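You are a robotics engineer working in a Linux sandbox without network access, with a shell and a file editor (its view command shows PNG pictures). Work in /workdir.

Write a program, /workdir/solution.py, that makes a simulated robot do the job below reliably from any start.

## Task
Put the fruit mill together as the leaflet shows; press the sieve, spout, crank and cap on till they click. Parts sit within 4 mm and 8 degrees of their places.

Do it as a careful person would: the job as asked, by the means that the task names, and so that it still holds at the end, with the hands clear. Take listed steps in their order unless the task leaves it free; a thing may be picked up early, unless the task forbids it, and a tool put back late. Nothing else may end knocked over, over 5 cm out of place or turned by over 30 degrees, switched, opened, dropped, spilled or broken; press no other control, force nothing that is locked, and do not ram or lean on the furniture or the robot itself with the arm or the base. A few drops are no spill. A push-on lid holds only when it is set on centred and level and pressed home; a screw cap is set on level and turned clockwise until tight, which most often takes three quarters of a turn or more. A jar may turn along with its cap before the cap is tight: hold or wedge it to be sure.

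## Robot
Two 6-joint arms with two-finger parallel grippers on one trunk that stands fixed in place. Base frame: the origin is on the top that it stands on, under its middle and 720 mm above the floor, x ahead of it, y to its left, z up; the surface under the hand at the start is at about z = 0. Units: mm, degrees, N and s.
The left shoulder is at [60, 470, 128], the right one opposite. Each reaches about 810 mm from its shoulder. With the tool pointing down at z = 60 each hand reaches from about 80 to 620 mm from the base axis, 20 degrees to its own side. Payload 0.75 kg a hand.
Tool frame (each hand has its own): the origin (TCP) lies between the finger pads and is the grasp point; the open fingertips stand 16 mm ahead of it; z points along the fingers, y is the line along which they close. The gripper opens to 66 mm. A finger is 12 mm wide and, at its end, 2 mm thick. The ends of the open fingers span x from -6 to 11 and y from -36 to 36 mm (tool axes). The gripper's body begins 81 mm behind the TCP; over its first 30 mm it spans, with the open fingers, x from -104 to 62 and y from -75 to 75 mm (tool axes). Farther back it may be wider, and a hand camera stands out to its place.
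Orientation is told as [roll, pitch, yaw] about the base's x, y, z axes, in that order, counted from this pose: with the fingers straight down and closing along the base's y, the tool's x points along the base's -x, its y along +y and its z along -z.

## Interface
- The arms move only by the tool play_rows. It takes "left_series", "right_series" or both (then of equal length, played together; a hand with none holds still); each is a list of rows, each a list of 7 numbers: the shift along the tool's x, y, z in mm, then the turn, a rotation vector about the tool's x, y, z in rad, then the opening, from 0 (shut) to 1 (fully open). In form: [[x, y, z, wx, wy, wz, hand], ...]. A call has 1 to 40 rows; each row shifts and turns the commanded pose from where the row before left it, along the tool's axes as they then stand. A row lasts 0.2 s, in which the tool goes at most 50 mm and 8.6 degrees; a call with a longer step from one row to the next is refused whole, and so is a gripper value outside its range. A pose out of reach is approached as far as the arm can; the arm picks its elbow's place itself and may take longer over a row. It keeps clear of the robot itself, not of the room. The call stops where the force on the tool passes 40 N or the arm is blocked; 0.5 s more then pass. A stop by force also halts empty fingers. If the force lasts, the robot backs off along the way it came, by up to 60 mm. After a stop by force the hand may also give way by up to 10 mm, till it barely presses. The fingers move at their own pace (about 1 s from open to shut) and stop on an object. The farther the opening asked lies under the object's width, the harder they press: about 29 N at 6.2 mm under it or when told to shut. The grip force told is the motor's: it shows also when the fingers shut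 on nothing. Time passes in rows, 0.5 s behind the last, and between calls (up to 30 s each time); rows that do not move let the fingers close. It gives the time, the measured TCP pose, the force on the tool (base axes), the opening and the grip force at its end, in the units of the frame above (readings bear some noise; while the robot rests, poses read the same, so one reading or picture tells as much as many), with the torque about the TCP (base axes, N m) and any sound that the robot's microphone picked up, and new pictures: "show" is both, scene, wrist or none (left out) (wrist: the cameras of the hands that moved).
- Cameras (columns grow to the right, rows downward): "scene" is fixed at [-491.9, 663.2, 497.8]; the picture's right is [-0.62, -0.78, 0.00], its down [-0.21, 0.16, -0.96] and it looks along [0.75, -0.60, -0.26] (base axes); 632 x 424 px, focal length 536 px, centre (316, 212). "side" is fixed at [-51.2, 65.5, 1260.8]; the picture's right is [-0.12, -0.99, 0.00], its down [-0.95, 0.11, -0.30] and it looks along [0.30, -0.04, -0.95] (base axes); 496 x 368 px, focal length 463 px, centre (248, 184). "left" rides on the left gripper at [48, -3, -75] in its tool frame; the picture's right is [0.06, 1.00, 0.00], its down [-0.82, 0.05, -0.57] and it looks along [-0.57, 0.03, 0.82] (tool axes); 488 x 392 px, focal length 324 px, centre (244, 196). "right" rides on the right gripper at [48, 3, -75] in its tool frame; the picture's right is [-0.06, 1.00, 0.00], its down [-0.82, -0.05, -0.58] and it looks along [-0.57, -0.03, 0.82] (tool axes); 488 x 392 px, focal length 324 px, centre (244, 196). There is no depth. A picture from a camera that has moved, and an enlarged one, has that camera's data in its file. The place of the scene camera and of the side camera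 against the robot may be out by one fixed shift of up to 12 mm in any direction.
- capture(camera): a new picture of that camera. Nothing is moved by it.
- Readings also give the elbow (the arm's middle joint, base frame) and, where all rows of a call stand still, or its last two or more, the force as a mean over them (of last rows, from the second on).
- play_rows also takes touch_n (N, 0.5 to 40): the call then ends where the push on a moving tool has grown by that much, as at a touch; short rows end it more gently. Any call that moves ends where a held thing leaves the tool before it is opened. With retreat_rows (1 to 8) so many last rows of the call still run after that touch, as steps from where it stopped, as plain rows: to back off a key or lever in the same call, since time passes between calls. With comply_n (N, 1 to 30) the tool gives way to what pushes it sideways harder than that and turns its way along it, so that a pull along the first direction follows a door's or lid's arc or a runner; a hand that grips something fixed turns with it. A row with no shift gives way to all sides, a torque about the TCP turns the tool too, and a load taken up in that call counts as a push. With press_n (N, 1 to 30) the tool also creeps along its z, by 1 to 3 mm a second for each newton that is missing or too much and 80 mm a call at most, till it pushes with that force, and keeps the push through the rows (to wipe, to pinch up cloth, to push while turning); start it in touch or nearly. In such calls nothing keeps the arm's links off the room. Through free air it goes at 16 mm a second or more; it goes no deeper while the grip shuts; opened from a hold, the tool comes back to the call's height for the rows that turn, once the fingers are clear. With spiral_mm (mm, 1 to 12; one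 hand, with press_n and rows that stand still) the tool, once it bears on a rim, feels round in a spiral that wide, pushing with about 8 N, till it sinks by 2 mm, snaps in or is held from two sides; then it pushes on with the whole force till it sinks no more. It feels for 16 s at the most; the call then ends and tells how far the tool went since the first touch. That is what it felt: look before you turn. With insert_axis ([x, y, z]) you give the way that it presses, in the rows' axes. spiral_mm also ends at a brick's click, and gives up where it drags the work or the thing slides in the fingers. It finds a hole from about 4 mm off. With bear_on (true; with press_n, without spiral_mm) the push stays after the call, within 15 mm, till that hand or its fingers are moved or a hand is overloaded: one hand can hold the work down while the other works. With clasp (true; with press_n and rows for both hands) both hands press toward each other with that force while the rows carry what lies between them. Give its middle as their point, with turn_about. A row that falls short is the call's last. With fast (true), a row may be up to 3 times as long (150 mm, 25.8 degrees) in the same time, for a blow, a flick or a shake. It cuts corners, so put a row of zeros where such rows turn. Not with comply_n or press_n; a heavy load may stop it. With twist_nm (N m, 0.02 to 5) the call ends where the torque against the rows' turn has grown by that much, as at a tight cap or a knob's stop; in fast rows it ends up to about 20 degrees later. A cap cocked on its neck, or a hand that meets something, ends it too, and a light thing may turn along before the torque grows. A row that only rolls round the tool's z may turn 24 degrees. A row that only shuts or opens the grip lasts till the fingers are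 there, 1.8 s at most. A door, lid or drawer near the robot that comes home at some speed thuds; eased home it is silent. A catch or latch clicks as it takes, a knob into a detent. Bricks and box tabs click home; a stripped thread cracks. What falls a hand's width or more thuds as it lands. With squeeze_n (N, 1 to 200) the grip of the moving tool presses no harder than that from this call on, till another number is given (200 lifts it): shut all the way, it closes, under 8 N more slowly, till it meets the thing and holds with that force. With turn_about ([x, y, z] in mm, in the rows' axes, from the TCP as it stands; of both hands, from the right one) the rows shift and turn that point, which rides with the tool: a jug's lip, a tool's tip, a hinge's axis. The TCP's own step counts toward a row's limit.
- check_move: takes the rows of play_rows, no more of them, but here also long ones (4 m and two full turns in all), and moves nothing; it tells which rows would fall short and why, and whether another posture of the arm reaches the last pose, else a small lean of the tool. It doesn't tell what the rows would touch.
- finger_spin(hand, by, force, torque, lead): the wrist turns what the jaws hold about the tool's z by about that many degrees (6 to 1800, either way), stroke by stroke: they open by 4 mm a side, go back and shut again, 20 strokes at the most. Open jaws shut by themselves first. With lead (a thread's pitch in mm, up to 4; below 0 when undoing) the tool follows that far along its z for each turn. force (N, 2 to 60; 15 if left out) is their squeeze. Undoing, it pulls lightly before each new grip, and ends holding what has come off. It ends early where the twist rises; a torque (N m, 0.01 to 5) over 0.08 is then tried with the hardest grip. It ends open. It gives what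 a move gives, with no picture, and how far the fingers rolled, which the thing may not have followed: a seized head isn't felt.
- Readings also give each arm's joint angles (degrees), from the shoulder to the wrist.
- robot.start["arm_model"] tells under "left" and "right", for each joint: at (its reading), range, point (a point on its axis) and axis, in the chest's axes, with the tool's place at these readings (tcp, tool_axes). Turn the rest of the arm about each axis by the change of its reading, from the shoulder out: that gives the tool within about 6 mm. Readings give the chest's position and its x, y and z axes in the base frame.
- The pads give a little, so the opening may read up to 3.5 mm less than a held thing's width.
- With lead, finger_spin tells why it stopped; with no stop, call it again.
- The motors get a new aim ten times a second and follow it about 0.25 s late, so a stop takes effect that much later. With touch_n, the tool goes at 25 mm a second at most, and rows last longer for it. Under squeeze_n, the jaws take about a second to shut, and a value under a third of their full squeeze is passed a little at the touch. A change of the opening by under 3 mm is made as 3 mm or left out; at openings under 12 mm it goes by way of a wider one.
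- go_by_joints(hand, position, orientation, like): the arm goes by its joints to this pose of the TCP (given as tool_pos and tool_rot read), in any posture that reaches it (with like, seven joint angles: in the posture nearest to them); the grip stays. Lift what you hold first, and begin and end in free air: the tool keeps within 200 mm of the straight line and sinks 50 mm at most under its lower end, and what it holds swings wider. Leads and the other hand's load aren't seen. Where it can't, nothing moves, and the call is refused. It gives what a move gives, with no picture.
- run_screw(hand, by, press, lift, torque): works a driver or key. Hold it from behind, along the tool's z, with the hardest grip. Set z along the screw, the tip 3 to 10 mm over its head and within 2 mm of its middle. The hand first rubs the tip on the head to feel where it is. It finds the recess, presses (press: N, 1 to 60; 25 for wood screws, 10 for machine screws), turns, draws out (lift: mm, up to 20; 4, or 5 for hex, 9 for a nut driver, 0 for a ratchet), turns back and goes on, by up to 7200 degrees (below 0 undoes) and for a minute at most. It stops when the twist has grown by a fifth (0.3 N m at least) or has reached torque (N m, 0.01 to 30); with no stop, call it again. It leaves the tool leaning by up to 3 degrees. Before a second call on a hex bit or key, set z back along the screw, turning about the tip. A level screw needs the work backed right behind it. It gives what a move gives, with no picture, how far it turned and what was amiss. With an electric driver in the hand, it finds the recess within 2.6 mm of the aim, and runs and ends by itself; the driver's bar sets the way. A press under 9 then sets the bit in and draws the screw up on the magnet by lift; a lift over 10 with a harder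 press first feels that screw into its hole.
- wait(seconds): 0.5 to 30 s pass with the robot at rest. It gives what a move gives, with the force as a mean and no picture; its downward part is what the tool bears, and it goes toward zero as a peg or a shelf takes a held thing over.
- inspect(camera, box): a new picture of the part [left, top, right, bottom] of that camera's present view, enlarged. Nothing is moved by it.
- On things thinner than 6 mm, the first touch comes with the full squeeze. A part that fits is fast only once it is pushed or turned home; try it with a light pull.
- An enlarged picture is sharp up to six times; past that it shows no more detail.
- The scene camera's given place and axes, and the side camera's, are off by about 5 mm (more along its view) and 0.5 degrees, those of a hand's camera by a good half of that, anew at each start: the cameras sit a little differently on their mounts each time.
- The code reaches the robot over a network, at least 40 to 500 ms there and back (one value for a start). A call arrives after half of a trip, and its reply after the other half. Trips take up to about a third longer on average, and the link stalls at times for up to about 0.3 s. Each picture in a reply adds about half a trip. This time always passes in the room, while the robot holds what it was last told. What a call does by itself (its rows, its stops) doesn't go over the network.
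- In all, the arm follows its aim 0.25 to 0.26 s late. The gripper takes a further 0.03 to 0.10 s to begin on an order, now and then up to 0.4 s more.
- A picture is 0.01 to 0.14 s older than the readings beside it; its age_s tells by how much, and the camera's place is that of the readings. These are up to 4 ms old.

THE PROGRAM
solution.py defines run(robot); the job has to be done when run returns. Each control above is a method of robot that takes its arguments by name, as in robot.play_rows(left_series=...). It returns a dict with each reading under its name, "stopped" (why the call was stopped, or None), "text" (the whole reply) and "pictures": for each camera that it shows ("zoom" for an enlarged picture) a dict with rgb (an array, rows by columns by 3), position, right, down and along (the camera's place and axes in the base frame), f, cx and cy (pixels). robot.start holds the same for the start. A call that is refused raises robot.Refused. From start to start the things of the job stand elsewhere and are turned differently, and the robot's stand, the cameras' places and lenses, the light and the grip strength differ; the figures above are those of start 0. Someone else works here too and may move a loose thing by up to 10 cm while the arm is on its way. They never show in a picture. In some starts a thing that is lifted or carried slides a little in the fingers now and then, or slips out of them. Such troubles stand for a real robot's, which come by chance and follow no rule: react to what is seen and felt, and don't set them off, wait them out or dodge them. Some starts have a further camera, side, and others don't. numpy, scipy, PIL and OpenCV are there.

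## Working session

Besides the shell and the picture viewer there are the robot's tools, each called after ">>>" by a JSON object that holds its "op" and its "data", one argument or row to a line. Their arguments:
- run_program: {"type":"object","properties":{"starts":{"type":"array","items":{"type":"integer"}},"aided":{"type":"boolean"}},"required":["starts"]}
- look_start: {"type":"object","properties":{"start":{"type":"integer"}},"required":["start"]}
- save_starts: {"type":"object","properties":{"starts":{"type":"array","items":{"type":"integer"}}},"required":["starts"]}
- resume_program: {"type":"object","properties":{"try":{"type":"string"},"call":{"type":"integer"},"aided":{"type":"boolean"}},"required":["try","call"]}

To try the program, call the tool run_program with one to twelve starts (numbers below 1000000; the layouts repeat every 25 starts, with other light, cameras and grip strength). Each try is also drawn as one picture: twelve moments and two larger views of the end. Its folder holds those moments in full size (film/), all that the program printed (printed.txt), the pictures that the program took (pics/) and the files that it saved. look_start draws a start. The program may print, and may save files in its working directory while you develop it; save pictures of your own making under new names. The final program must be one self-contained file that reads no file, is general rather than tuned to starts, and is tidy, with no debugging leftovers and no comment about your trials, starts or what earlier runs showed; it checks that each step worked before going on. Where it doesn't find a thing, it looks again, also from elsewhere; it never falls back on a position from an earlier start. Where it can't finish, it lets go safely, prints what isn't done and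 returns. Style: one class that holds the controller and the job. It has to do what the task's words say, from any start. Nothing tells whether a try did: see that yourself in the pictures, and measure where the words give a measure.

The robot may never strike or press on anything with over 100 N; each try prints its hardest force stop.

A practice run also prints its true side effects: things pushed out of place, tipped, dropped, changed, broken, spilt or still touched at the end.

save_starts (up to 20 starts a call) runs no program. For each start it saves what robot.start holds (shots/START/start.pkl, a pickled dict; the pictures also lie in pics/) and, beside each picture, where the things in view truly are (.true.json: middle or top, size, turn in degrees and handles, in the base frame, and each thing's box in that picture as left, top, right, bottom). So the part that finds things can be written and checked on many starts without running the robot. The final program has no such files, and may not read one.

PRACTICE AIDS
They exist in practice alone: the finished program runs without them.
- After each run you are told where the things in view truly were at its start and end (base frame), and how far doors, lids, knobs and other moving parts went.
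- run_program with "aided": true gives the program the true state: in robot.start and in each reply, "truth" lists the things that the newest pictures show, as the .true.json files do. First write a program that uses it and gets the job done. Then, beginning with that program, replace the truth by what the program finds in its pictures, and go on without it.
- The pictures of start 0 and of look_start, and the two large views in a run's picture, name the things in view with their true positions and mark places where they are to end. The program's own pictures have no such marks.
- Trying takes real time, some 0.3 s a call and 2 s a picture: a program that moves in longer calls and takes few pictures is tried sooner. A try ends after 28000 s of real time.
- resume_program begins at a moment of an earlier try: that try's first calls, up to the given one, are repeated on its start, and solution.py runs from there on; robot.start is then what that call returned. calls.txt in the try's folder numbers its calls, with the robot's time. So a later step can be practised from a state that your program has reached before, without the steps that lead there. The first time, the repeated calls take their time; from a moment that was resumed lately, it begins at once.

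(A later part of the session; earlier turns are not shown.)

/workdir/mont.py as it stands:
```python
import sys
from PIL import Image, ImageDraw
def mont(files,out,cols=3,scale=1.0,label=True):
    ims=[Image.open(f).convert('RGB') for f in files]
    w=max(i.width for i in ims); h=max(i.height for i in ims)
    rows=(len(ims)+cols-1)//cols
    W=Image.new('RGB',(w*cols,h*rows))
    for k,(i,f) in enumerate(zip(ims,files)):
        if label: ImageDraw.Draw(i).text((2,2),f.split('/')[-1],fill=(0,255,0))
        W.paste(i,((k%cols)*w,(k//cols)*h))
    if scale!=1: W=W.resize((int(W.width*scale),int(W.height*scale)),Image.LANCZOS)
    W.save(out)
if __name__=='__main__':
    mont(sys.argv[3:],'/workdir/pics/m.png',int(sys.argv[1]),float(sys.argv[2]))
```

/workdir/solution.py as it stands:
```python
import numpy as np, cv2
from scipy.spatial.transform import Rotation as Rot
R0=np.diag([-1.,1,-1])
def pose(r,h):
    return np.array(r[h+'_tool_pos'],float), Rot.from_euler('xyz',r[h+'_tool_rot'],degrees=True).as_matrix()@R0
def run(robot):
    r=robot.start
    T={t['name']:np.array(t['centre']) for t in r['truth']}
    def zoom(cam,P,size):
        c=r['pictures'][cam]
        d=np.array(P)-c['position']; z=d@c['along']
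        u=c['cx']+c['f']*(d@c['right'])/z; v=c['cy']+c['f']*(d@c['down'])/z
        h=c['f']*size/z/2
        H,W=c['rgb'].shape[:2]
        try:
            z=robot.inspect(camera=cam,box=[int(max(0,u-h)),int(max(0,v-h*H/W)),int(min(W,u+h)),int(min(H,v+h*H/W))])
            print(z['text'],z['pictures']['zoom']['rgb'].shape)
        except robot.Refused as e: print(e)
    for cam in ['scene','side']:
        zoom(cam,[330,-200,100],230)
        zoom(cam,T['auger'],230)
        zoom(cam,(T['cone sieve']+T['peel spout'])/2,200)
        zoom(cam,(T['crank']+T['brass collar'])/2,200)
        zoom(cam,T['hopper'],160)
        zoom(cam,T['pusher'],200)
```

View /workdir/pics/m.png

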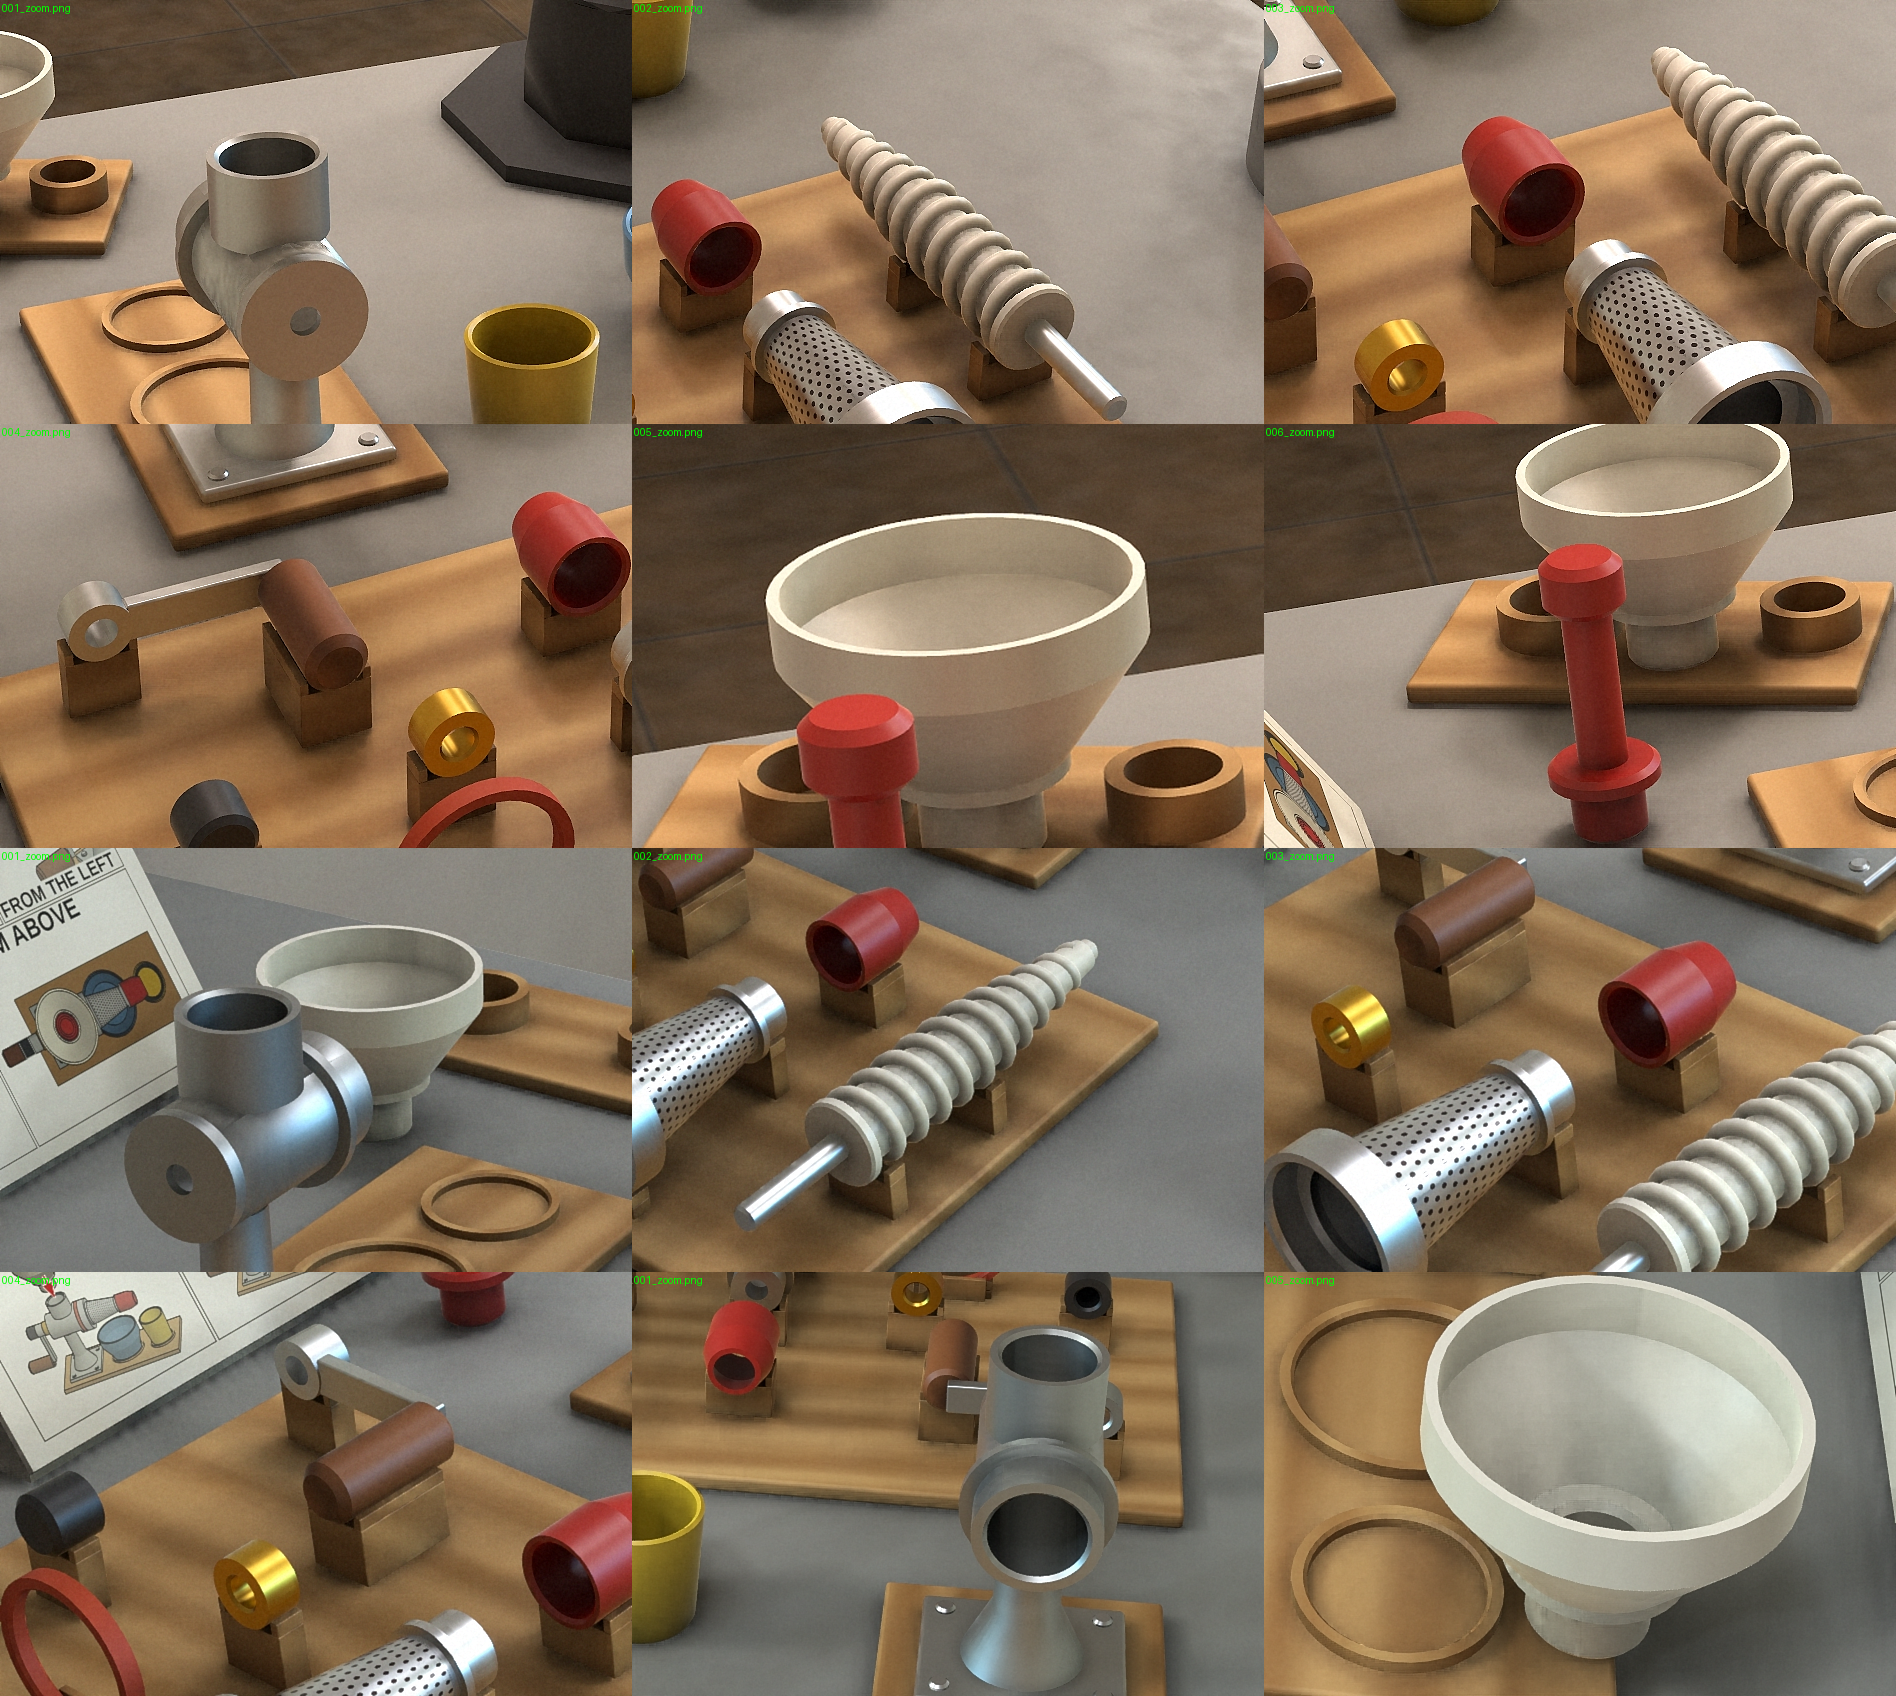

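```bash
cd /workdir; cat > exp_base.py <<'E'
import numpy as np, cv2, pickle, time, os
from scipy.spatial.transform import Rotation as Rot
R0=np.diag([-1.,1,-1])
np.set_printoptions(precision=2,suppress=True,linewidth=200)
def pose(r,h):
    return np.array(r[h+'_tool_pos'],float), Rot.from_euler('xyz',r[h+'_tool_rot'],degrees=True).as_matrix()@R0
def ori(yaw,tilt=0,roll=0):
    return Rot.from_euler('z',yaw,degrees=True).as_matrix()@Rot.from_euler('y',-tilt,degrees=True).as_matrix()@Rot.from_euler('x',roll,degrees=True).as_matrix()@R0
class X:
    def __init__(s,robot):
        s.robot=robot; s.r=robot.start; s.cmd={h:pose(s.r,h) for h in('left','right')}; s.g={'left':1.,'right':1.}; s.log=[]
    def rows(s,h,p,R,step=30,astep=7,n=None):
        p0,Rc=s.cmd[h]
        d=np.array(p)-p0; w=Rot.from_matrix(Rc.T@R).as_rotvec()
        n=n or int(max(np.linalg.norm(d)/step,np.degrees(np.linalg.norm(w))/astep))+1
        rows=[]
        for i in range(n):
            rows.append([float(x) for x in list(Rc.T@d/n)+list(w/n)+[s.g[h]]]); Rc=Rc@Rot.from_rotvec(w/n).as_matrix()
        s.cmd[h]=(np.array(p,float),R)
        return rows
    def play(s,h,rows,show='none',tag='',**k):
        s.r=s.robot.play_rows(**{h+'_series':rows},show=show,**k)
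        s.note(h,tag)
    def note(s,h,tag=''):
        pm,Rm=pose(s.r,h); p,R=s.cmd[h]
        print(tag,'t',s.r['time'],'cmd',p,'err',pm-p,'rot',np.degrees(Rot.from_matrix(Rm@R.T).as_rotvec()),'F',s.r[h+'_ft_force'],s.r['stopped'] or '')
        s.log.append(dict(tag=tag,h=h,cmd=s.cmd[h],r={k:v for k,v in s.r.items()}))
    def go(s,h,p,R=None,show='none',tag='',step=30,n=None,**k):
        R=s.cmd[h][1] if R is None else R
        s.play(h,s.rows(h,p,R,step,n=n),show,tag,**k)
    def save(s): pickle.dump(s.log,open('log.pkl','wb'))
E
cat exp_base.py > solution.py; cat >> solution.py <<'E'
def run(robot):
    print(os.getcwd(), os.cpu_count())
    x=X(robot); h='right'
    x.go(h,[330,-300,250],ori(90,30))
    print(x.r['text'])
    for i in range(3): x.go(h,[330,-300,250],tag='zero')
    x.r=robot.wait(seconds=3); x.note(h,'wait')
    P=np.array([330,-300,250.])
    for ax in range(3):
        for d in [1]*10+[-1]*14+[1]*4:
            P[ax]+=d*1.5; x.go(h,P.copy(),tag=f'ax{ax}')
    x.save()
E
```

```text
(no output)
```

>>> {"op": "run_program", "data": {
  "starts": [2]
}}

```text
start 2: the program ran to its end; ended at 78 s after 89 calls; force stops 0; side effects: none; picture: runs/005_start2/film.png
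truly, at the start (base frame, mm): pulp bowl middle [239.0, -186.0, 24.0], turned 175.0 degrees; peel cup middle [260.0, -396.0, 26.0], turned -135.0 degrees; auger middle [145.0, -4.0, 40.0], turned -85.0 degrees; mill seal middle [298.0, 101.0, 40.0], turned -2.0 degrees; brass collar middle [294.0, 44.0, 40.0], turned -113.0 degrees; hopper middle [524.0, -532.0, 37.0], turned 33.0 degrees; pusher middle [181.0, -358.0, 49.0], turned -162.0 degrees; cone sieve middle [214.0, 61.0, 40.0], turned 99.0 degrees; peel spout middle [233.0, -39.0, 40.0], turned 99.0 degrees; crank middle [359.0, -19.0, 41.0], turned 11.0 degrees; crank cap middle [371.0, 69.0, 40.0], turned 104.0 degrees; washer middle [245.0, 332.0, 19.0], turned -90.0 degrees; drain disc middle [330.0, 322.0, 13.0], turned -90.0 degrees; hopper holder middle [425.0, -505.0, 11.0], turned -90.0 degrees; spindle middle [335.0, 207.0, 65.0], turned -90.0 degrees; press basket middle [295.0, 687.0, 38.0], turned -90.0 degrees
truly, at the end (base frame, mm): pulp bowl middle [239.0, -186.0, 24.0], turned 175.0 degrees; peel cup middle [260.0, -396.0, 26.0], turned -135.0 degrees; auger middle [145.0, -4.0, 40.0], turned -85.0 degrees; mill seal middle [298.0, 101.0, 40.0], turned -2.0 degrees; brass collar middle [294.0, 44.0, 40.0], turned -113.0 degrees; hopper middle [524.0, -532.0, 37.0], turned 33.0 degrees; pusher middle [181.0, -358.0, 49.0], turned -162.0 degrees; cone sieve middle [214.0, 61.0, 40.0], turned 99.0 degrees; peel spout middle [233.0, -39.0, 40.0], turned 99.0 degrees; crank middle [359.0, -19.0, 41.0], turned 11.0 degrees; crank cap middle [371.0, 69.0, 40.0], turned 104.0 degrees; hopper holder middle [425.0, -505.0, 11.0], turned -90.0 degrees; washer middle [245.0, 332.0, 19.0],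 turned -90.0 degrees; drain disc middle [330.0, 322.0, 13.0], turned -90.0 degrees; leaflet middle [629.0, -205.0, 133.0], turned -90.0 degrees; spindle middle [335.0, 207.0, 65.0], turned -90.0 degrees
256.] err [-0.8 -1.4 -4.1] rot [-0.1   0.52 -0.1 ] F [-4.6, -0.9, -5.1] 
ax2 t 59.4 cmd [ 330.  -300.   257.5] err [-0.6 -1.3 -4.2] rot [-0.1   0.43 -0.15] F [-4.0, 0.0, -5.2] 
ax2 t 60.2 cmd [ 330. -300.  259.] err [-0.4 -1.3 -4.1] rot [-0.1   0.43 -0.05] F [-2.8, -0.4, -6.1] 
ax2 t 61.0 cmd [ 330.  -300.   260.5] err [-0.9 -1.3 -4.6] rot [-0.1   0.52 -0.  ] F [-2.4, -0.2, -5.7] 
ax2 t 61.8 cmd [ 330. -300.  262.] err [-0.9 -1.1 -3.9] rot [-0.1   0.52 -0.1 ] F [-3.4, -0.9, -5.8] 
ax2 t 62.6 cmd [ 330.  -300.   263.5] err [-0.7 -1.2 -4. ] rot [ 0.    0.52 -0.1 ] F [-3.7, -0.1, -4.6] 
ax2 t 63.4 cmd [ 330. -300.  265.] err [-0.8 -1.1 -3.8] rot [ 0.    0.43 -0.15] F [-4.1, -0.6, -5.0] 
ax2 t 64.2 cmd [ 330.  -300.   263.5] err [-0.7 -1.1 -2. ] rot [ 0.    0.43 -0.05] F [-1.6, -1.0, -1.9] 
ax2 t 65.1 cmd [ 330. -300.  262.] err [-0.7 -1.1 -0.4] rot [ 0.    0.43 -0.05] F [0.9, 0.9, 1.2] 
ax2 t 65.9 cmd [ 330.  -300.   260.5] err [-0.1 -1.   0.9] rot [ 0.    0.26 -0.05] F [4.1, 1.1, 4.7] 
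ax2 t 66.7 cmd [ 330. -300.  259.] err [ 0.4 -0.9  0.6] rot [ 0.    0.09 -0.25] F [4.0, 0.7, 4.1] 
ax2 t 67.5 cmd [ 330.  -300.   257.5] err [ 0.7 -0.9  1.7] rot [ 0.1   0.09 -0.25] F [3.7, 1.1, 4.6] 
ax2 t 68.3 cmd [ 330. -300.  256.] err [ 0.5 -0.9  1.5] rot [ 0.    0.09 -0.15] F [4.3, 0.4, 4.0] 
ax2 t 69.2 cmd [ 330.  -300.   254.5] err [ 1.  -1.1  2. ] rot [-0.  -0.  -0.2] F [3.8, -0.8, 4.5] 
ax2 t 70.0 cmd [ 330. -300.  253.] err [ 0.9 -1.1  1.7] rot [-0.   -0.09 -0.25] F [2.8, 0.3, 4.7] 
ax2 t 70.8 cmd [ 330.  -300.   251.5] err [ 1.  -1.2  2.4] rot [-0.  -0.  -0.2] F [3.4, 0.2, 4.0] 
ax2 t 71.6 cmd [ 330. -300.  250.] err [ 0.7 -1.3  2.1] rot [-0.  -0.  -0.2] F [3.5, 1.2, 4.4] 
ax2 t 72.4 cmd [ 330.  -300.   248.5] err [ 0.5 -1.2  2. ] rot [-0.  -0.  -0.2] F [3.4, 1.9, 4.5] 
ax2 t 73.2 cmd [ 330. -300.  247.] err [ 1.2 -1.2  2.8] rot [-0.   -0.17 -0.3 ] F [3.4, -0.1, 4.7] 
ax2 t 74.1 cmd [ 330.  -300.   245.5] err [ 1.9 -1.2  3.7] rot [-0.   -0.35 -0.3 ] F [3.3, 0.7, 4.8] 
ax2 t 74.9 cmd [ 330. -300.  244.] err [ 1.8 -1.1  3.3] rot [-0.   -0.35 -0.4 ] F [2.8, -0.7, 4.1] 
ax2 t 75.7 cmd [ 330.  -300.   245.5] err [ 1.7 -1.   1.6] rot [-0.   -0.26 -0.35] F [1.7, 0.4, 2.5] 
ax2 t 76.5 cmd [ 330. -300.  247.] err [ 1.4 -1.1 -0.1] rot [-0.   -0.17 -0.3 ] F [0.1, 0.2, -2.1] 
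ax2 t 77.3 cmd [ 330.  -300.   248.5] err [ 0.6 -1.  -1.6] rot [-0.1  0.  -0.2] F [-2.9, -1.0, -3.4] 
ax2 t 78.2 cmd [ 330. -300.  250.] err [-0.4 -1.3 -3. ] rot [-0.1   0.26 -0.15] F [-3.8, -0.4, -4.7]
```

```bash
cd /workdir; ls runs/005_start2; head -85 runs/005_start2/printed.txt | cut -c1-130
```

```text
calls.txt
film
film.png
log.pkl
pics
printed.txt
solution.py
/workdir/runs/005_start2 2
 t 3.4 cmd [ 330. -300.  250.] err [ 0.4 -2.   5. ] rot [-0.3  -0.69 -0.1 ] F [0.9, 2.2, 3.7] 
time: 3.4
left_tool_pos: [300.2, 469.9, 326.0]
left_tool_rot: [0.1, 0.3, 0.0]
left_ft_force: [-1.0, 0.9, -0.4]
left_torque: [0.0, 0.01, -0.01]
left_finger_gap: 66.1
left_gripper_force: 0.1
left_joint angles: [0.1, -19.3, 0.0, 90.8, -0.1, 108.9, 0.1]
left_elbow: [17.1, 470.1, 431.0]
right_tool_pos: [330.4, -302.0, 255.0]
right_tool_rot: [-0.8, -29.7, 90.3]
right_ft_force: [0.9, 2.2, 3.7]
right_torque: [-0.09, 0.1, 0.03]
right_finger_gap: 66.1
right_gripper_force: 0.0
right_joint angles: [14.5, -15.6, 0.0, 106.4, 28.8, 81.5, -78.0]
right_elbow: [37.9, -476.0, 433.0]
right joints allow a turn about the tool's z of: [250.0, -90.0]
chest position: [-0.0, -0.1, 127.9]
chest axes: [[1.0, 0.0, 0.0], [0.0, 1.0, 0.0], [0.0, 0.0, 1.0]]
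zero t 4.2 cmd [ 330. -300.  250.] err [-0.3 -1.3  4.3] rot [ 0.   -0.52 -0.1 ] F [1.1, 0.3, 4.3] 
zero t 5.0 cmd [ 330. -300.  250.] err [-0.4 -1.4  4.1] rot [ 0.   -0.52 -0.1 ] F [1.4, -0.8, 4.3] 
zero t 5.8 cmd [ 330. -300.  250.] err [-0.4 -1.4  3.9] rot [ 0.   -0.43 -0.05] F [0.4, -0.2, 4.0] 
wait t 9.5 cmd [ 330. -300.  250.] err [-0.3 -1.4  3. ] rot [ 0.   -0.35 -0.1 ] F [-0.5, -0.5, 3.4] 
ax0 t 10.3 cmd [ 331.5 -300.   250. ] err [-1.6 -1.5  2.5] rot [-0.1  -0.26 -0.05] F [-2.7, 0.1, 0.6] 
ax0 t 11.1 cmd [ 333. -300.  250.] err [-2.3 -1.4  1.5] rot [-0.1  -0.09 -0.15] F [-3.8, -0.5, -1.0] 
ax0 t 11.9 cmd [ 334.5 -300.   250. ] err [-3.3 -1.6  0.3] rot [-0.2  0.  -0.1] F [-4.4, -0.5, -1.8] 
ax0 t 12.7 cmd [ 336. -300.  250.] err [-3.6 -1.5 -0.6] rot [-0.2   0.17 -0.1 ] F [-5.6, -1.4, -4.5] 
ax0 t 13.6 cmd [ 337.5 -300.   250. ] err [-3.9 -1.3 -0.5] rot [-0.2   0.17 -0.1 ] F [-6.6, -0.9, -4.7] 
ax0 t 14.4 cmd [ 339. -300.  250.] err [-3.7 -1.6 -1. ] rot [-0.2   0.17 -0.1 ] F [-6.9, -1.4, -4.8] 
ax0 t 15.2 cmd [ 340.5 -300.   250. ] err [-2.6 -1.9 -0.3] rot [-0.2   0.09 -0.15] F [-6.5, -1.0, -5.0] 
ax0 t 16.0 cmd [ 342. -300.  250.] err [-3.1 -1.6 -1. ] rot [-0.2   0.26 -0.05] F [-6.6, -2.2, -4.3] 
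ax0 t 16.8 cmd [ 343.5 -300.   250. ] err [-3.7 -1.4 -0.9] rot [-0.2   0.17 -0.1 ] F [-6.3, -1.7, -3.5] 
ax0 t 17.6 cmd [ 345. -300.  250.] err [-3.5 -0.9 -0.6] rot [-0.2   0.09 -0.15] F [-6.9, -1.1, -4.5] 
ax0 t 18.4 cmd [ 343.5 -300.   250. ] err [-1.7 -0.9 -0.4] rot [-0.2   0.09 -0.15] F [-1.4, -0.6, 0.0] 
ax0 t 19.3 cmd [ 342. -300.  250.] err [-0.2 -0.8 -0.4] rot [-0.2   0.09 -0.15] F [1.4, 0.3, 0.6] 
ax0 t 20.1 cmd [ 340.5 -300.   250. ] err [ 1.3 -0.8 -0.5] rot [-0.2   0.09 -0.15] F [3.6, 0.0, 3.5] 
ax0 t 20.9 cmd [ 339. -300.  250.] err [ 2.2 -1.  -1.4] rot [-0.2   0.26 -0.15] F [4.7, 1.2, 4.1] 
ax0 t 21.7 cmd [ 337.5 -300.   250. ] err [ 3.4 -0.9 -2.3] rot [-0.2   0.43 -0.05] F [6.4, 0.4, 3.0] 
ax0 t 22.6 cmd [ 336. -300.  250.] err [ 3.6 -0.8 -3.3] rot [-0.3   0.61 -0.05] F [8.3, 0.6, 2.8] 
ax0 t 23.4 cmd [ 334.5 -300.   250. ] err [ 3.7 -0.9 -2.8] rot [-0.2   0.61 -0.05] F [7.9, 1.3, 3.4] 
ax0 t 24.2 cmd [ 333. -300.  250.] err [ 3.5 -1.1 -2.8] rot [-0.2   0.52 -0.1 ] F [7.7, 1.9, 3.9] 
ax0 t 25.0 cmd [ 331.5 -300.   250. ] err [ 3.6 -1.3 -2.6] rot [-0.2   0.52 -0.1 ] F [7.0, 1.7, 3.5] 
ax0 t 25.8 cmd [ 330. -300.  250.] err [ 2.8 -1.5 -3.1] rot [-0.2   0.61 -0.15] F [7.9, 0.8, 3.9] 
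ax0 t 26.6 cmd [ 328.5 -300.   250. ] err [ 2.9 -1.2 -2.8] rot [-0.2   0.52 -0.1 ] F [8.4, 1.7, 3.5] 
ax0 t 27.4 cmd [ 327. -300.  250.] err [ 2.6 -1.1 -3.1] rot [-0.2   0.61 -0.05] F [7.8, 0.5, 3.2] 
ax0 t 28.3 cmd [ 325.5 -300.   250. ] err [ 3.2 -1.3 -2.7] rot [-0.2   0.52 -0.1 ] F [6.9, 1.7, 4.3] 
ax0 t 29.1 cmd [ 324. -300.  250.] err [ 3.2 -0.8 -3.2] rot [-0.2   0.61 -0.05] F [7.6, 0.8, 4.0] 
ax0 t 29.9 cmd [ 325.5 -300.   250. ] err [ 1.6 -0.8 -3.2] rot [-0.2   0.61 -0.15] F [3.3, 0.0, 0.5] 
ax0 t 30.7 cmd [ 327. -300.  250.] err [ 0.1 -0.8 -3.1] rot [-0.2   0.61 -0.15] F [-0.3, -0.4, -1.7] 
ax0 t 31.5 cmd [ 328.5 -300.   250. ] err [-1.4 -0.8 -2.9] rot [-0.2   0.61 -0.15] F [-4.0, 0.2, -4.5] 
ax0 t 32.4 cmd [ 330. -300.  250.] err [-1.9 -0.9 -1.4] rot [-0.1   0.35 -0.2 ] F [-5.1, -0.5, -4.9] 
ax1 t 33.2 cmd [ 330.  -298.5  250. ] err [-1.7 -2.4 -1.1] rot [-0.1   0.26 -0.15] F [-4.3, -1.5, -2.9] 
ax1 t 34.0 cmd [ 330. -297.  250.] err [-2.3 -2.6 -0.9] rot [-0.1   0.26 -0.15] F [-6.1, -2.2, -3.5] 
ax1 t 34.8 cmd [ 330.  -295.5  250. ] err [-2.5 -2.3 -0.8] rot [ 0.    0.26 -0.15] F [-4.7, -2.3, -2.4] 
ax1 t 35.6 cmd [ 330. -294.  250.] err [-2.5 -2.  -0.5] rot [ 0.    0.09 -0.05] F [-2.8, -2.7, -1.7] 
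ax1 t 36.5 cmd [ 330.  -292.5  250. ] err [-2.5 -2.7 -0.5] rot [0.   0.17 0.  ] F [-5.5, -1.6, -3.0] 
ax1 t 37.3 cmd [ 330. -291.  250.] err [-2.8 -2.5 -0.4] rot [ 0.1   0.09 -0.05] F [-5.0, -3.6, -1.9] 
ax1 t 38.1 cmd [ 330.  -289.5  250. ] err [-2.8 -3.1 -0.3] rot [ 0.    0.17 -0.1 ] F [-5.5, -3.5, -3.2] 
ax1 t 38.9 cmd [ 330. -288.  250.] err [-3.  -3.1 -0.1] rot [ 0.    0.17 -0.1 ] F [-4.4, -2.7, -3.0] 
ax1 t 39.7 cmd [ 330.  -286.5  250. ] err [-3.2 -3.3  0.3] rot [ 0.    0.17 -0.1 ] F [-6.9, -2.6, -4.4] 
ax1 t 40.5 cmd [ 330. -285.  250.] err [-3.3 -3.3  0.4] rot [ 0.    0.17 -0.1 ] F [-5.6, -2.7, -2.8] 
ax1 t 41.4 cmd [ 330.  -286.5  250. ] err [-3.  -1.7  0.4] rot [ 0.    0.17 -0.1 ] F [-5.4, -1.5, -4.0] 
ax1 t 42.2 cmd [ 330. -288.  250.] err [-2.8 -0.1  0.4] rot [ 0.    0.17 -0.1 ] F [-3.4, -1.2, -2.2] 
ax1 t 43.0 cmd [ 330.  -289.5  250. ] err [-1.4 -0.6  0.7] rot [-0.   -0.09 -0.15] F [-3.7, 0.0, -1.4] 
ax1 t 43.8 cmd [ 330. -291.  250.] err [-1.   0.5  0.7] rot [-0.   -0.17 -0.2 ] F [-2.1, 0.2, -1.0] 
ax1 t 44.6 cmd [ 330.  -292.5  250. ] err [-0.1 -0.9  0.3] rot [-0.   -0.26 -0.25] F [-0.3, 0.6, -0.4] 
ax1 t 45.5 cmd [ 330. -294.  250.] err [ 0.5 -0.7  0.3] rot [ 0.   -0.26 -0.15] F [-0.4, 1.4, 0.3] 
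ax1 t 46.3 cmd [ 330.  -295.5  250. ] err [0.7 0.4 0.3] rot [ 0.   -0.26 -0.15] F [-0.3, 0.6, -0.1] 
ax1 t 47.1 cmd [ 330. -297.  250.] err [1.1 0.1 0.7] rot [-0.1  -0.35 -0.2 ] F [-0.3, 1.7, 0.7] 
ax1 t 47.9 cmd [ 330.  -298.5  250. ] err [1.4 0.7 0.2] rot [-0.1  -0.35 -0.3 ] F [0.7, 0.8, 0.9] 
ax1 t 48.7 cmd [ 330. -300.  250.] err [ 1.3  0.2 -0.1] rot [-0.1  -0.09 -0.25] F [1.7, 1.2, 0.9] 
ax1 t 49.5 cmd [ 330.  -301.5  250. ] err [1.6 0.  0. ] rot [-0.1  -0.09 -0.25] F [3.0, 1.6, 1.4] 
ax1 t 50.4 cmd [ 330. -303.  250.] err [ 1.8  0.  -0.2] rot [-0.1  -0.09 -0.25] F [3.5, 2.0, 1.3] 
ax1 t 51.2 cmd [ 330.  -304.5  250. ] err [ 1.8  0.  -0.2] rot [-0.1  -0.09 -0.15] F [3.4, 0.9, 1.1] 
ax1 t 52.0 cmd [ 330. -306.  250.] err [ 1.9  0.4 -0.7] rot [-0.2  0.  -0.2] F [5.9, 2.5, 3.1] 
ax1 t 52.8 cmd [ 330.  -304.5  250. ] err [ 1.8 -1.3 -0.8] rot [-0.2   0.09 -0.15] F [4.0, 0.3, 2.4] 
ax1 t 53.6 cmd [ 330. -303.  250.] err [ 1.  -2.1 -1.1] rot [-0.2   0.09 -0.05] F [2.2, -0.6, 1.8] 
ax1 t 54.4 cmd [ 330.  -301.5  250. ] err [ 0.6 -1.7 -1.4] rot [-0.1   0.09 -0.05] F [1.8, -0.5, 1.1] 
ax1 t 55.3 cmd [ 330. -300.  250.] err [-0.1 -2.2 -1.2] rot [-0.1   0.26 -0.05] F [1.3, -0.6, -0.5] 
ax2 t 56.1 cmd [ 330.  -300.   251.5] err [-0.3 -1.7 -2.6] rot [-0.1   0.35 -0.2 ] F [-1.7, -1.4, -2.2] 
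ax2 t 56.9 cmd [ 330. -300.  253.] err [ 0.  -1.6 -3.7] rot [-0.1   0.43 -0.25] F [-3.6, -1.4, -4.3] 
ax2 t 57.7 cmd [ 330.  -300.   254.5] err [-0.5 -1.3 -3.7] rot [-0.1   0.43 -0.15] F [-5.0, -1.0, -5.7] 
```

```bash
cd /workdir; python3 mont.py 3 1 runs/004_start3/pics/00[7-9]_zoom.png runs/004_start3/pics/010_zoom.png runs/004_start16/pics/00[7-9]_zoom.png runs/004_start16/pics/01[0-2]_zoom.png shots/2/pics/000_side.png shots/2/pics/000_right.png
```

```text
(no output)
```

View /workdir/pics/m.png

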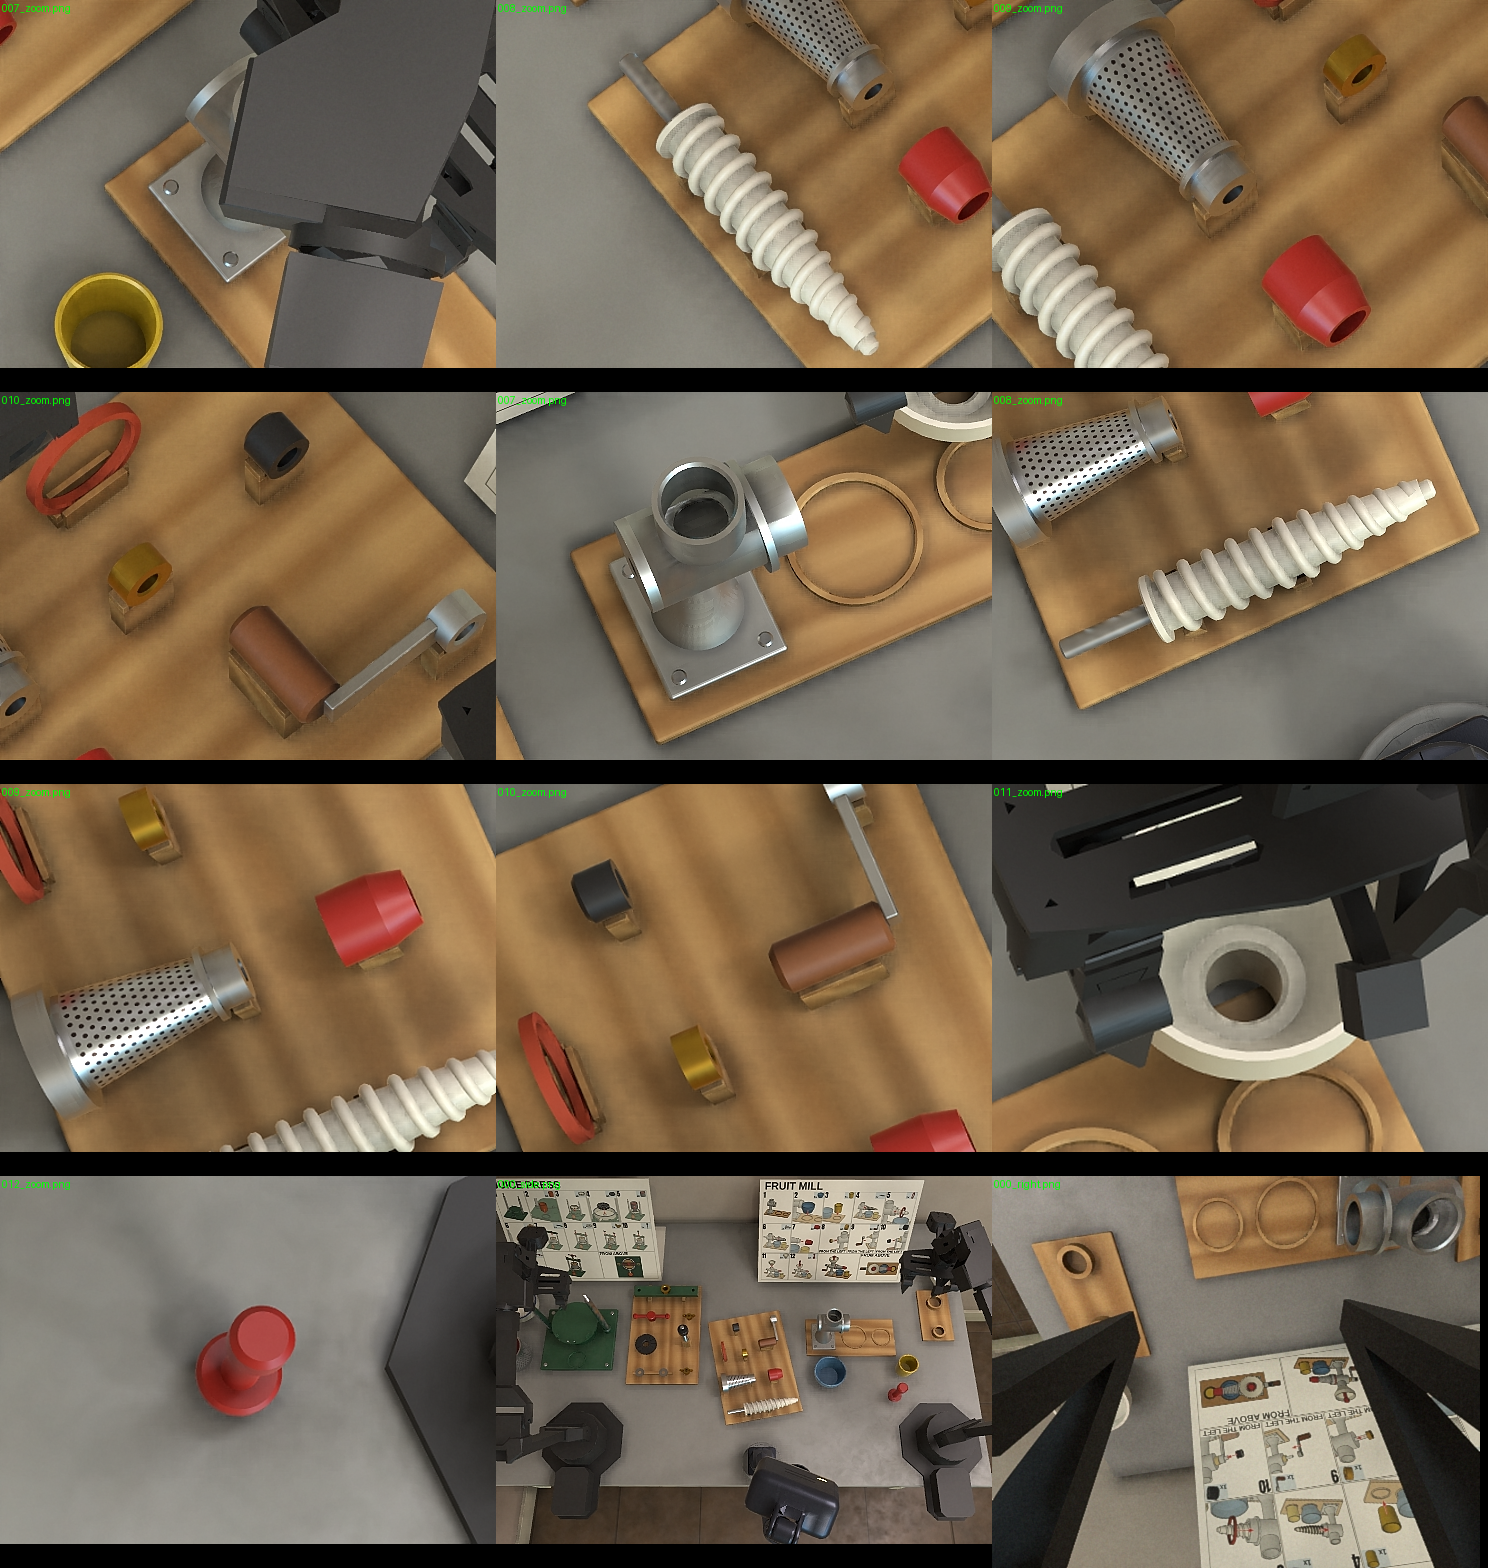

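```bash
cd /workdir; cat exp_base.py > solution.py; cat >> solution.py <<'E'
def run(robot):
    x=X(robot)
    T={t['name']:np.array(t['centre']) for t in x.r['truth']}
    def view(h,P,yaw,tilt,d,zoom=False):
        R=ori(yaw,tilt)
        cam=np.array(P)-d*(R@np.array([-0.57,0,0.82]))
        tcp=cam-R@np.array([48,0,-75])
        rows=x.rows(h,tcp,R)
        x.play(h,rows+[[0,0,0,0,0,0,x.g[h]]]*2,show='wrist',tag=f'view {yaw} {tilt} {d}')
        if zoom: robot.inspect(camera=h,box=[122,98,366,294])
    M=np.array([352,-200,100])
    h='right'
    for yaw,tilt,d in [(0,0,230),(0,-35,230),(0,25,260),(45,0,230),(45,25,260),(90,0,230),(90,30,260),(90,45,250),(90,-30,230),(135,0,230),(135,25,260),(90,0,250),(0,0,250),(-45,0,230),(-90,0,230),(-90,15,260),(-45,0,250),(0,0,260)]:
        view(h,M,yaw,tilt,d,True)
    for n in ['pulp bowl','peel cup','pusher']:
        for yaw,tilt in [(30,0),(90,20)]:
            view(h,T[n],yaw,tilt,260,True)
    view(h,M,90,0,260)
    for n in ['auger','cone sieve','peel spout','crank','brass collar','crank cap','mill seal']:
        for yaw,tilt,d in [(90,20,200),(45,10,200),(0,0,200)]:
            view(h,T[n],yaw,tilt,d,True)
    view(h,M+[0,-100,0],0,0,300)
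    h='left'
    x.go(h,[300,300,330])
    for n in ['auger','cone sieve','peel spout','crank','brass collar','crank cap','mill seal']:
        for yaw,tilt,d in [(-90,20,220),(-45,10,220)]:
            view(h,T[n],yaw,tilt,d,True)
    for yaw,tilt,d in [(-90,20,220),(-90,45,220),(-60,45,220)]:
        view(h,M,yaw,tilt,d,True)
    x.save()
E
```

```text
(no output)
```

>>> {"op": "run_program", "data": {
  "starts": [2],
  "aided": true
}}

```text
start 2: the program ran to its end; ended at 151 s after 127 calls; force stops 2, the hardest at 52 N; side effects: none; picture: runs/006_start2/film.png
truly, at the start (base frame, mm): pulp bowl middle [239.0, -186.0, 24.0], turned 175.0 degrees; peel cup middle [260.0, -396.0, 26.0], turned -135.0 degrees; auger middle [145.0, -4.0, 40.0], turned -85.0 degrees; mill seal middle [298.0, 101.0, 40.0], turned -2.0 degrees; brass collar middle [294.0, 44.0, 40.0], turned -113.0 degrees; hopper middle [524.0, -532.0, 37.0], turned 33.0 degrees; pusher middle [181.0, -358.0, 49.0], turned -162.0 degrees; cone sieve middle [214.0, 61.0, 40.0], turned 99.0 degrees; peel spout middle [233.0, -39.0, 40.0], turned 99.0 degrees; crank middle [359.0, -19.0, 41.0], turned 11.0 degrees; crank cap middle [371.0, 69.0, 40.0], turned 104.0 degrees; washer middle [245.0, 332.0, 19.0], turned -90.0 degrees; drain disc middle [330.0, 322.0, 13.0], turned -90.0 degrees; hopper holder middle [425.0, -505.0, 11.0], turned -90.0 degrees; spindle middle [335.0, 207.0, 65.0], turned -90.0 degrees; press basket middle [295.0, 687.0, 38.0], turned -90.0 degrees
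truly, at the end (base frame, mm): pulp bowl middle [239.0, -186.0, 24.0], turned 175.0 degrees; peel cup middle [260.0, -396.0, 26.0], turned -135.0 degrees; auger middle [145.0, -4.0, 40.0], turned -85.0 degrees; mill seal middle [298.0, 101.0, 40.0], turned -2.0 degrees; brass collar middle [294.0, 44.0, 40.0], turned -113.0 degrees; hopper middle [524.0, -532.0, 37.0], turned 33.0 degrees; pusher middle [181.0, -358.0, 49.0], turned -162.0 degrees; cone sieve middle [214.0, 61.0, 40.0], turned 99.0 degrees; peel spout middle [233.0, -39.0, 40.0], turned 99.0 degrees; crank middle [359.0, -19.0, 41.0], turned 11.0 degrees; crank cap middle [371.0, 69.0, 40.0], turned 104.0 degrees; spindle middle [335.0, 207.0, 65.0], turned -90.0 degrees; wing nut middle [415.0, 204.0, 19.0], turned -90.0 degrees; cross beam middle [490.0, 272.0, 31.0], turned -90.0 degrees; wing nut middle [250.0, 204.0, 19.0], turned -90.0 degrees; parts board middle [368.0, 272.0, 20.0], turned -90.0 degrees
300. 300. 330.] err [-0.6  2.   1.7] rot [ 0.2 -0.3 -0. ] F [-4.8, 3.8, -7.2] 
view -90 20 220 t 111.1 cmd [145.   104.78 112.57] err [ 97.3  119.62 127.63] rot [11.01  8.75 54.53] F [-3.3, 5.1, -4.8] stopped in row 8 (right hand): the force on the tool passed its limit at 40 N (the readings are from after the stop) (hand on the other arm); the commanded pose is now the measured one
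view -45 10 220 t 112.7 cmd [ 78.16  62.84 130.36] err [165.94 127.06 115.34] rot [ 4.84  6.55 29.94] F [-3.0, 7.1, -4.4] 
view -90 20 220 t 115.4 cmd [214.   169.78 112.57] err [ 94.8  179.22 112.23] rot [ 5.01  7.16 29.91] F [7.3, -3.4, 2.8] 
view -45 10 220 t 118.0 cmd [147.16 127.84 130.36] err [122.94 152.96 116.74] rot [ 4.75  6.6  29.93] F [-4.6, 4.0, -4.9] 
view -90 20 220 t 120.7 cmd [233.    69.78 112.57] err [136.1  205.42 102.33] rot [ 5.14  7.09 29.84] F [-6.8, 1.6, -2.7] 
view -45 10 220 t 123.3 cmd [166.16  27.84 130.36] err [171.24 177.16 103.34] rot [ 4.8   6.69 29.93] F [-5.7, 6.9, -5.2] 
view -90 20 220 t 126.0 cmd [359.    89.78 113.57] err [108.9  264.72  91.33] rot [ 4.78  6.88 29.85] F [-8.9, 0.7, -3.8] 
view -45 10 220 t 128.6 cmd [292.16  47.84 131.36] err [142.24 237.66  94.04] rot [ 4.54  6.84 29.9 ] F [-7.7, 4.6, -4.7] 
view -90 20 220 t 131.2 cmd [294.   152.78 112.57] err [ 93.8  222.42  99.83] rot [ 5.21  7.93 29.72] F [8.8, -1.9, 1.0] 
view -45 10 220 t 133.9 cmd [227.16 110.84 130.36] err [120.64 195.56 106.74] rot [ 4.32  6.84 29.68] F [-5.9, 3.3, -5.5] 
view -90 20 220 t 136.5 cmd [371.   177.78 112.57] err [ 64.9  258.72 100.73] rot [ 4.55  6.92 29.92] F [-7.7, -1.6, -4.2] 
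view -45 10 220 t 139.2 cmd [304.16 135.84 130.36] err [100.34 230.56  94.64] rot [ 5.1   7.8  29.88] F [-2.3, 0.5, -4.9] 
view -90 20 220 t 141.8 cmd [298.   209.78 112.57] err [ 64.7  217.02 106.63] rot [ 4.61  7.77 29.99] F [7.6, -1.5, 1.0] 
view -45 10 220 t 143.6 cmd [231.16 167.84 130.36] err [126.44 240.96  91.24] rot [ 3.38  3.57 10.13] F [0.7, 5.8, 2.4] stopped in row 5 (left hand): the force on the tool passed its limit at 52 N (the readings are from after the stop); the commanded pose is now the measured one
view -90 20 220 t 146.9 cmd [352.   -91.22 172.57] err [154.2  256.42  78.93] rot [0.98 3.56 5.97] F [-14.1, 8.0, -7.2] 
view -90 45 220 t 148.9 cmd [352.   -70.74 119.8 ] err [150.3  252.54  63.8 ] rot [1.83 5.3  5.27] F [12.3, -4.7, 0.4] 
view -60 45 220 t 151.2 cmd [287.37 -88.06 119.8 ] err [153.13 246.66  72.  ] rot [1.75 4.73 5.57] F [8.8, -4.7, 0.9]
```

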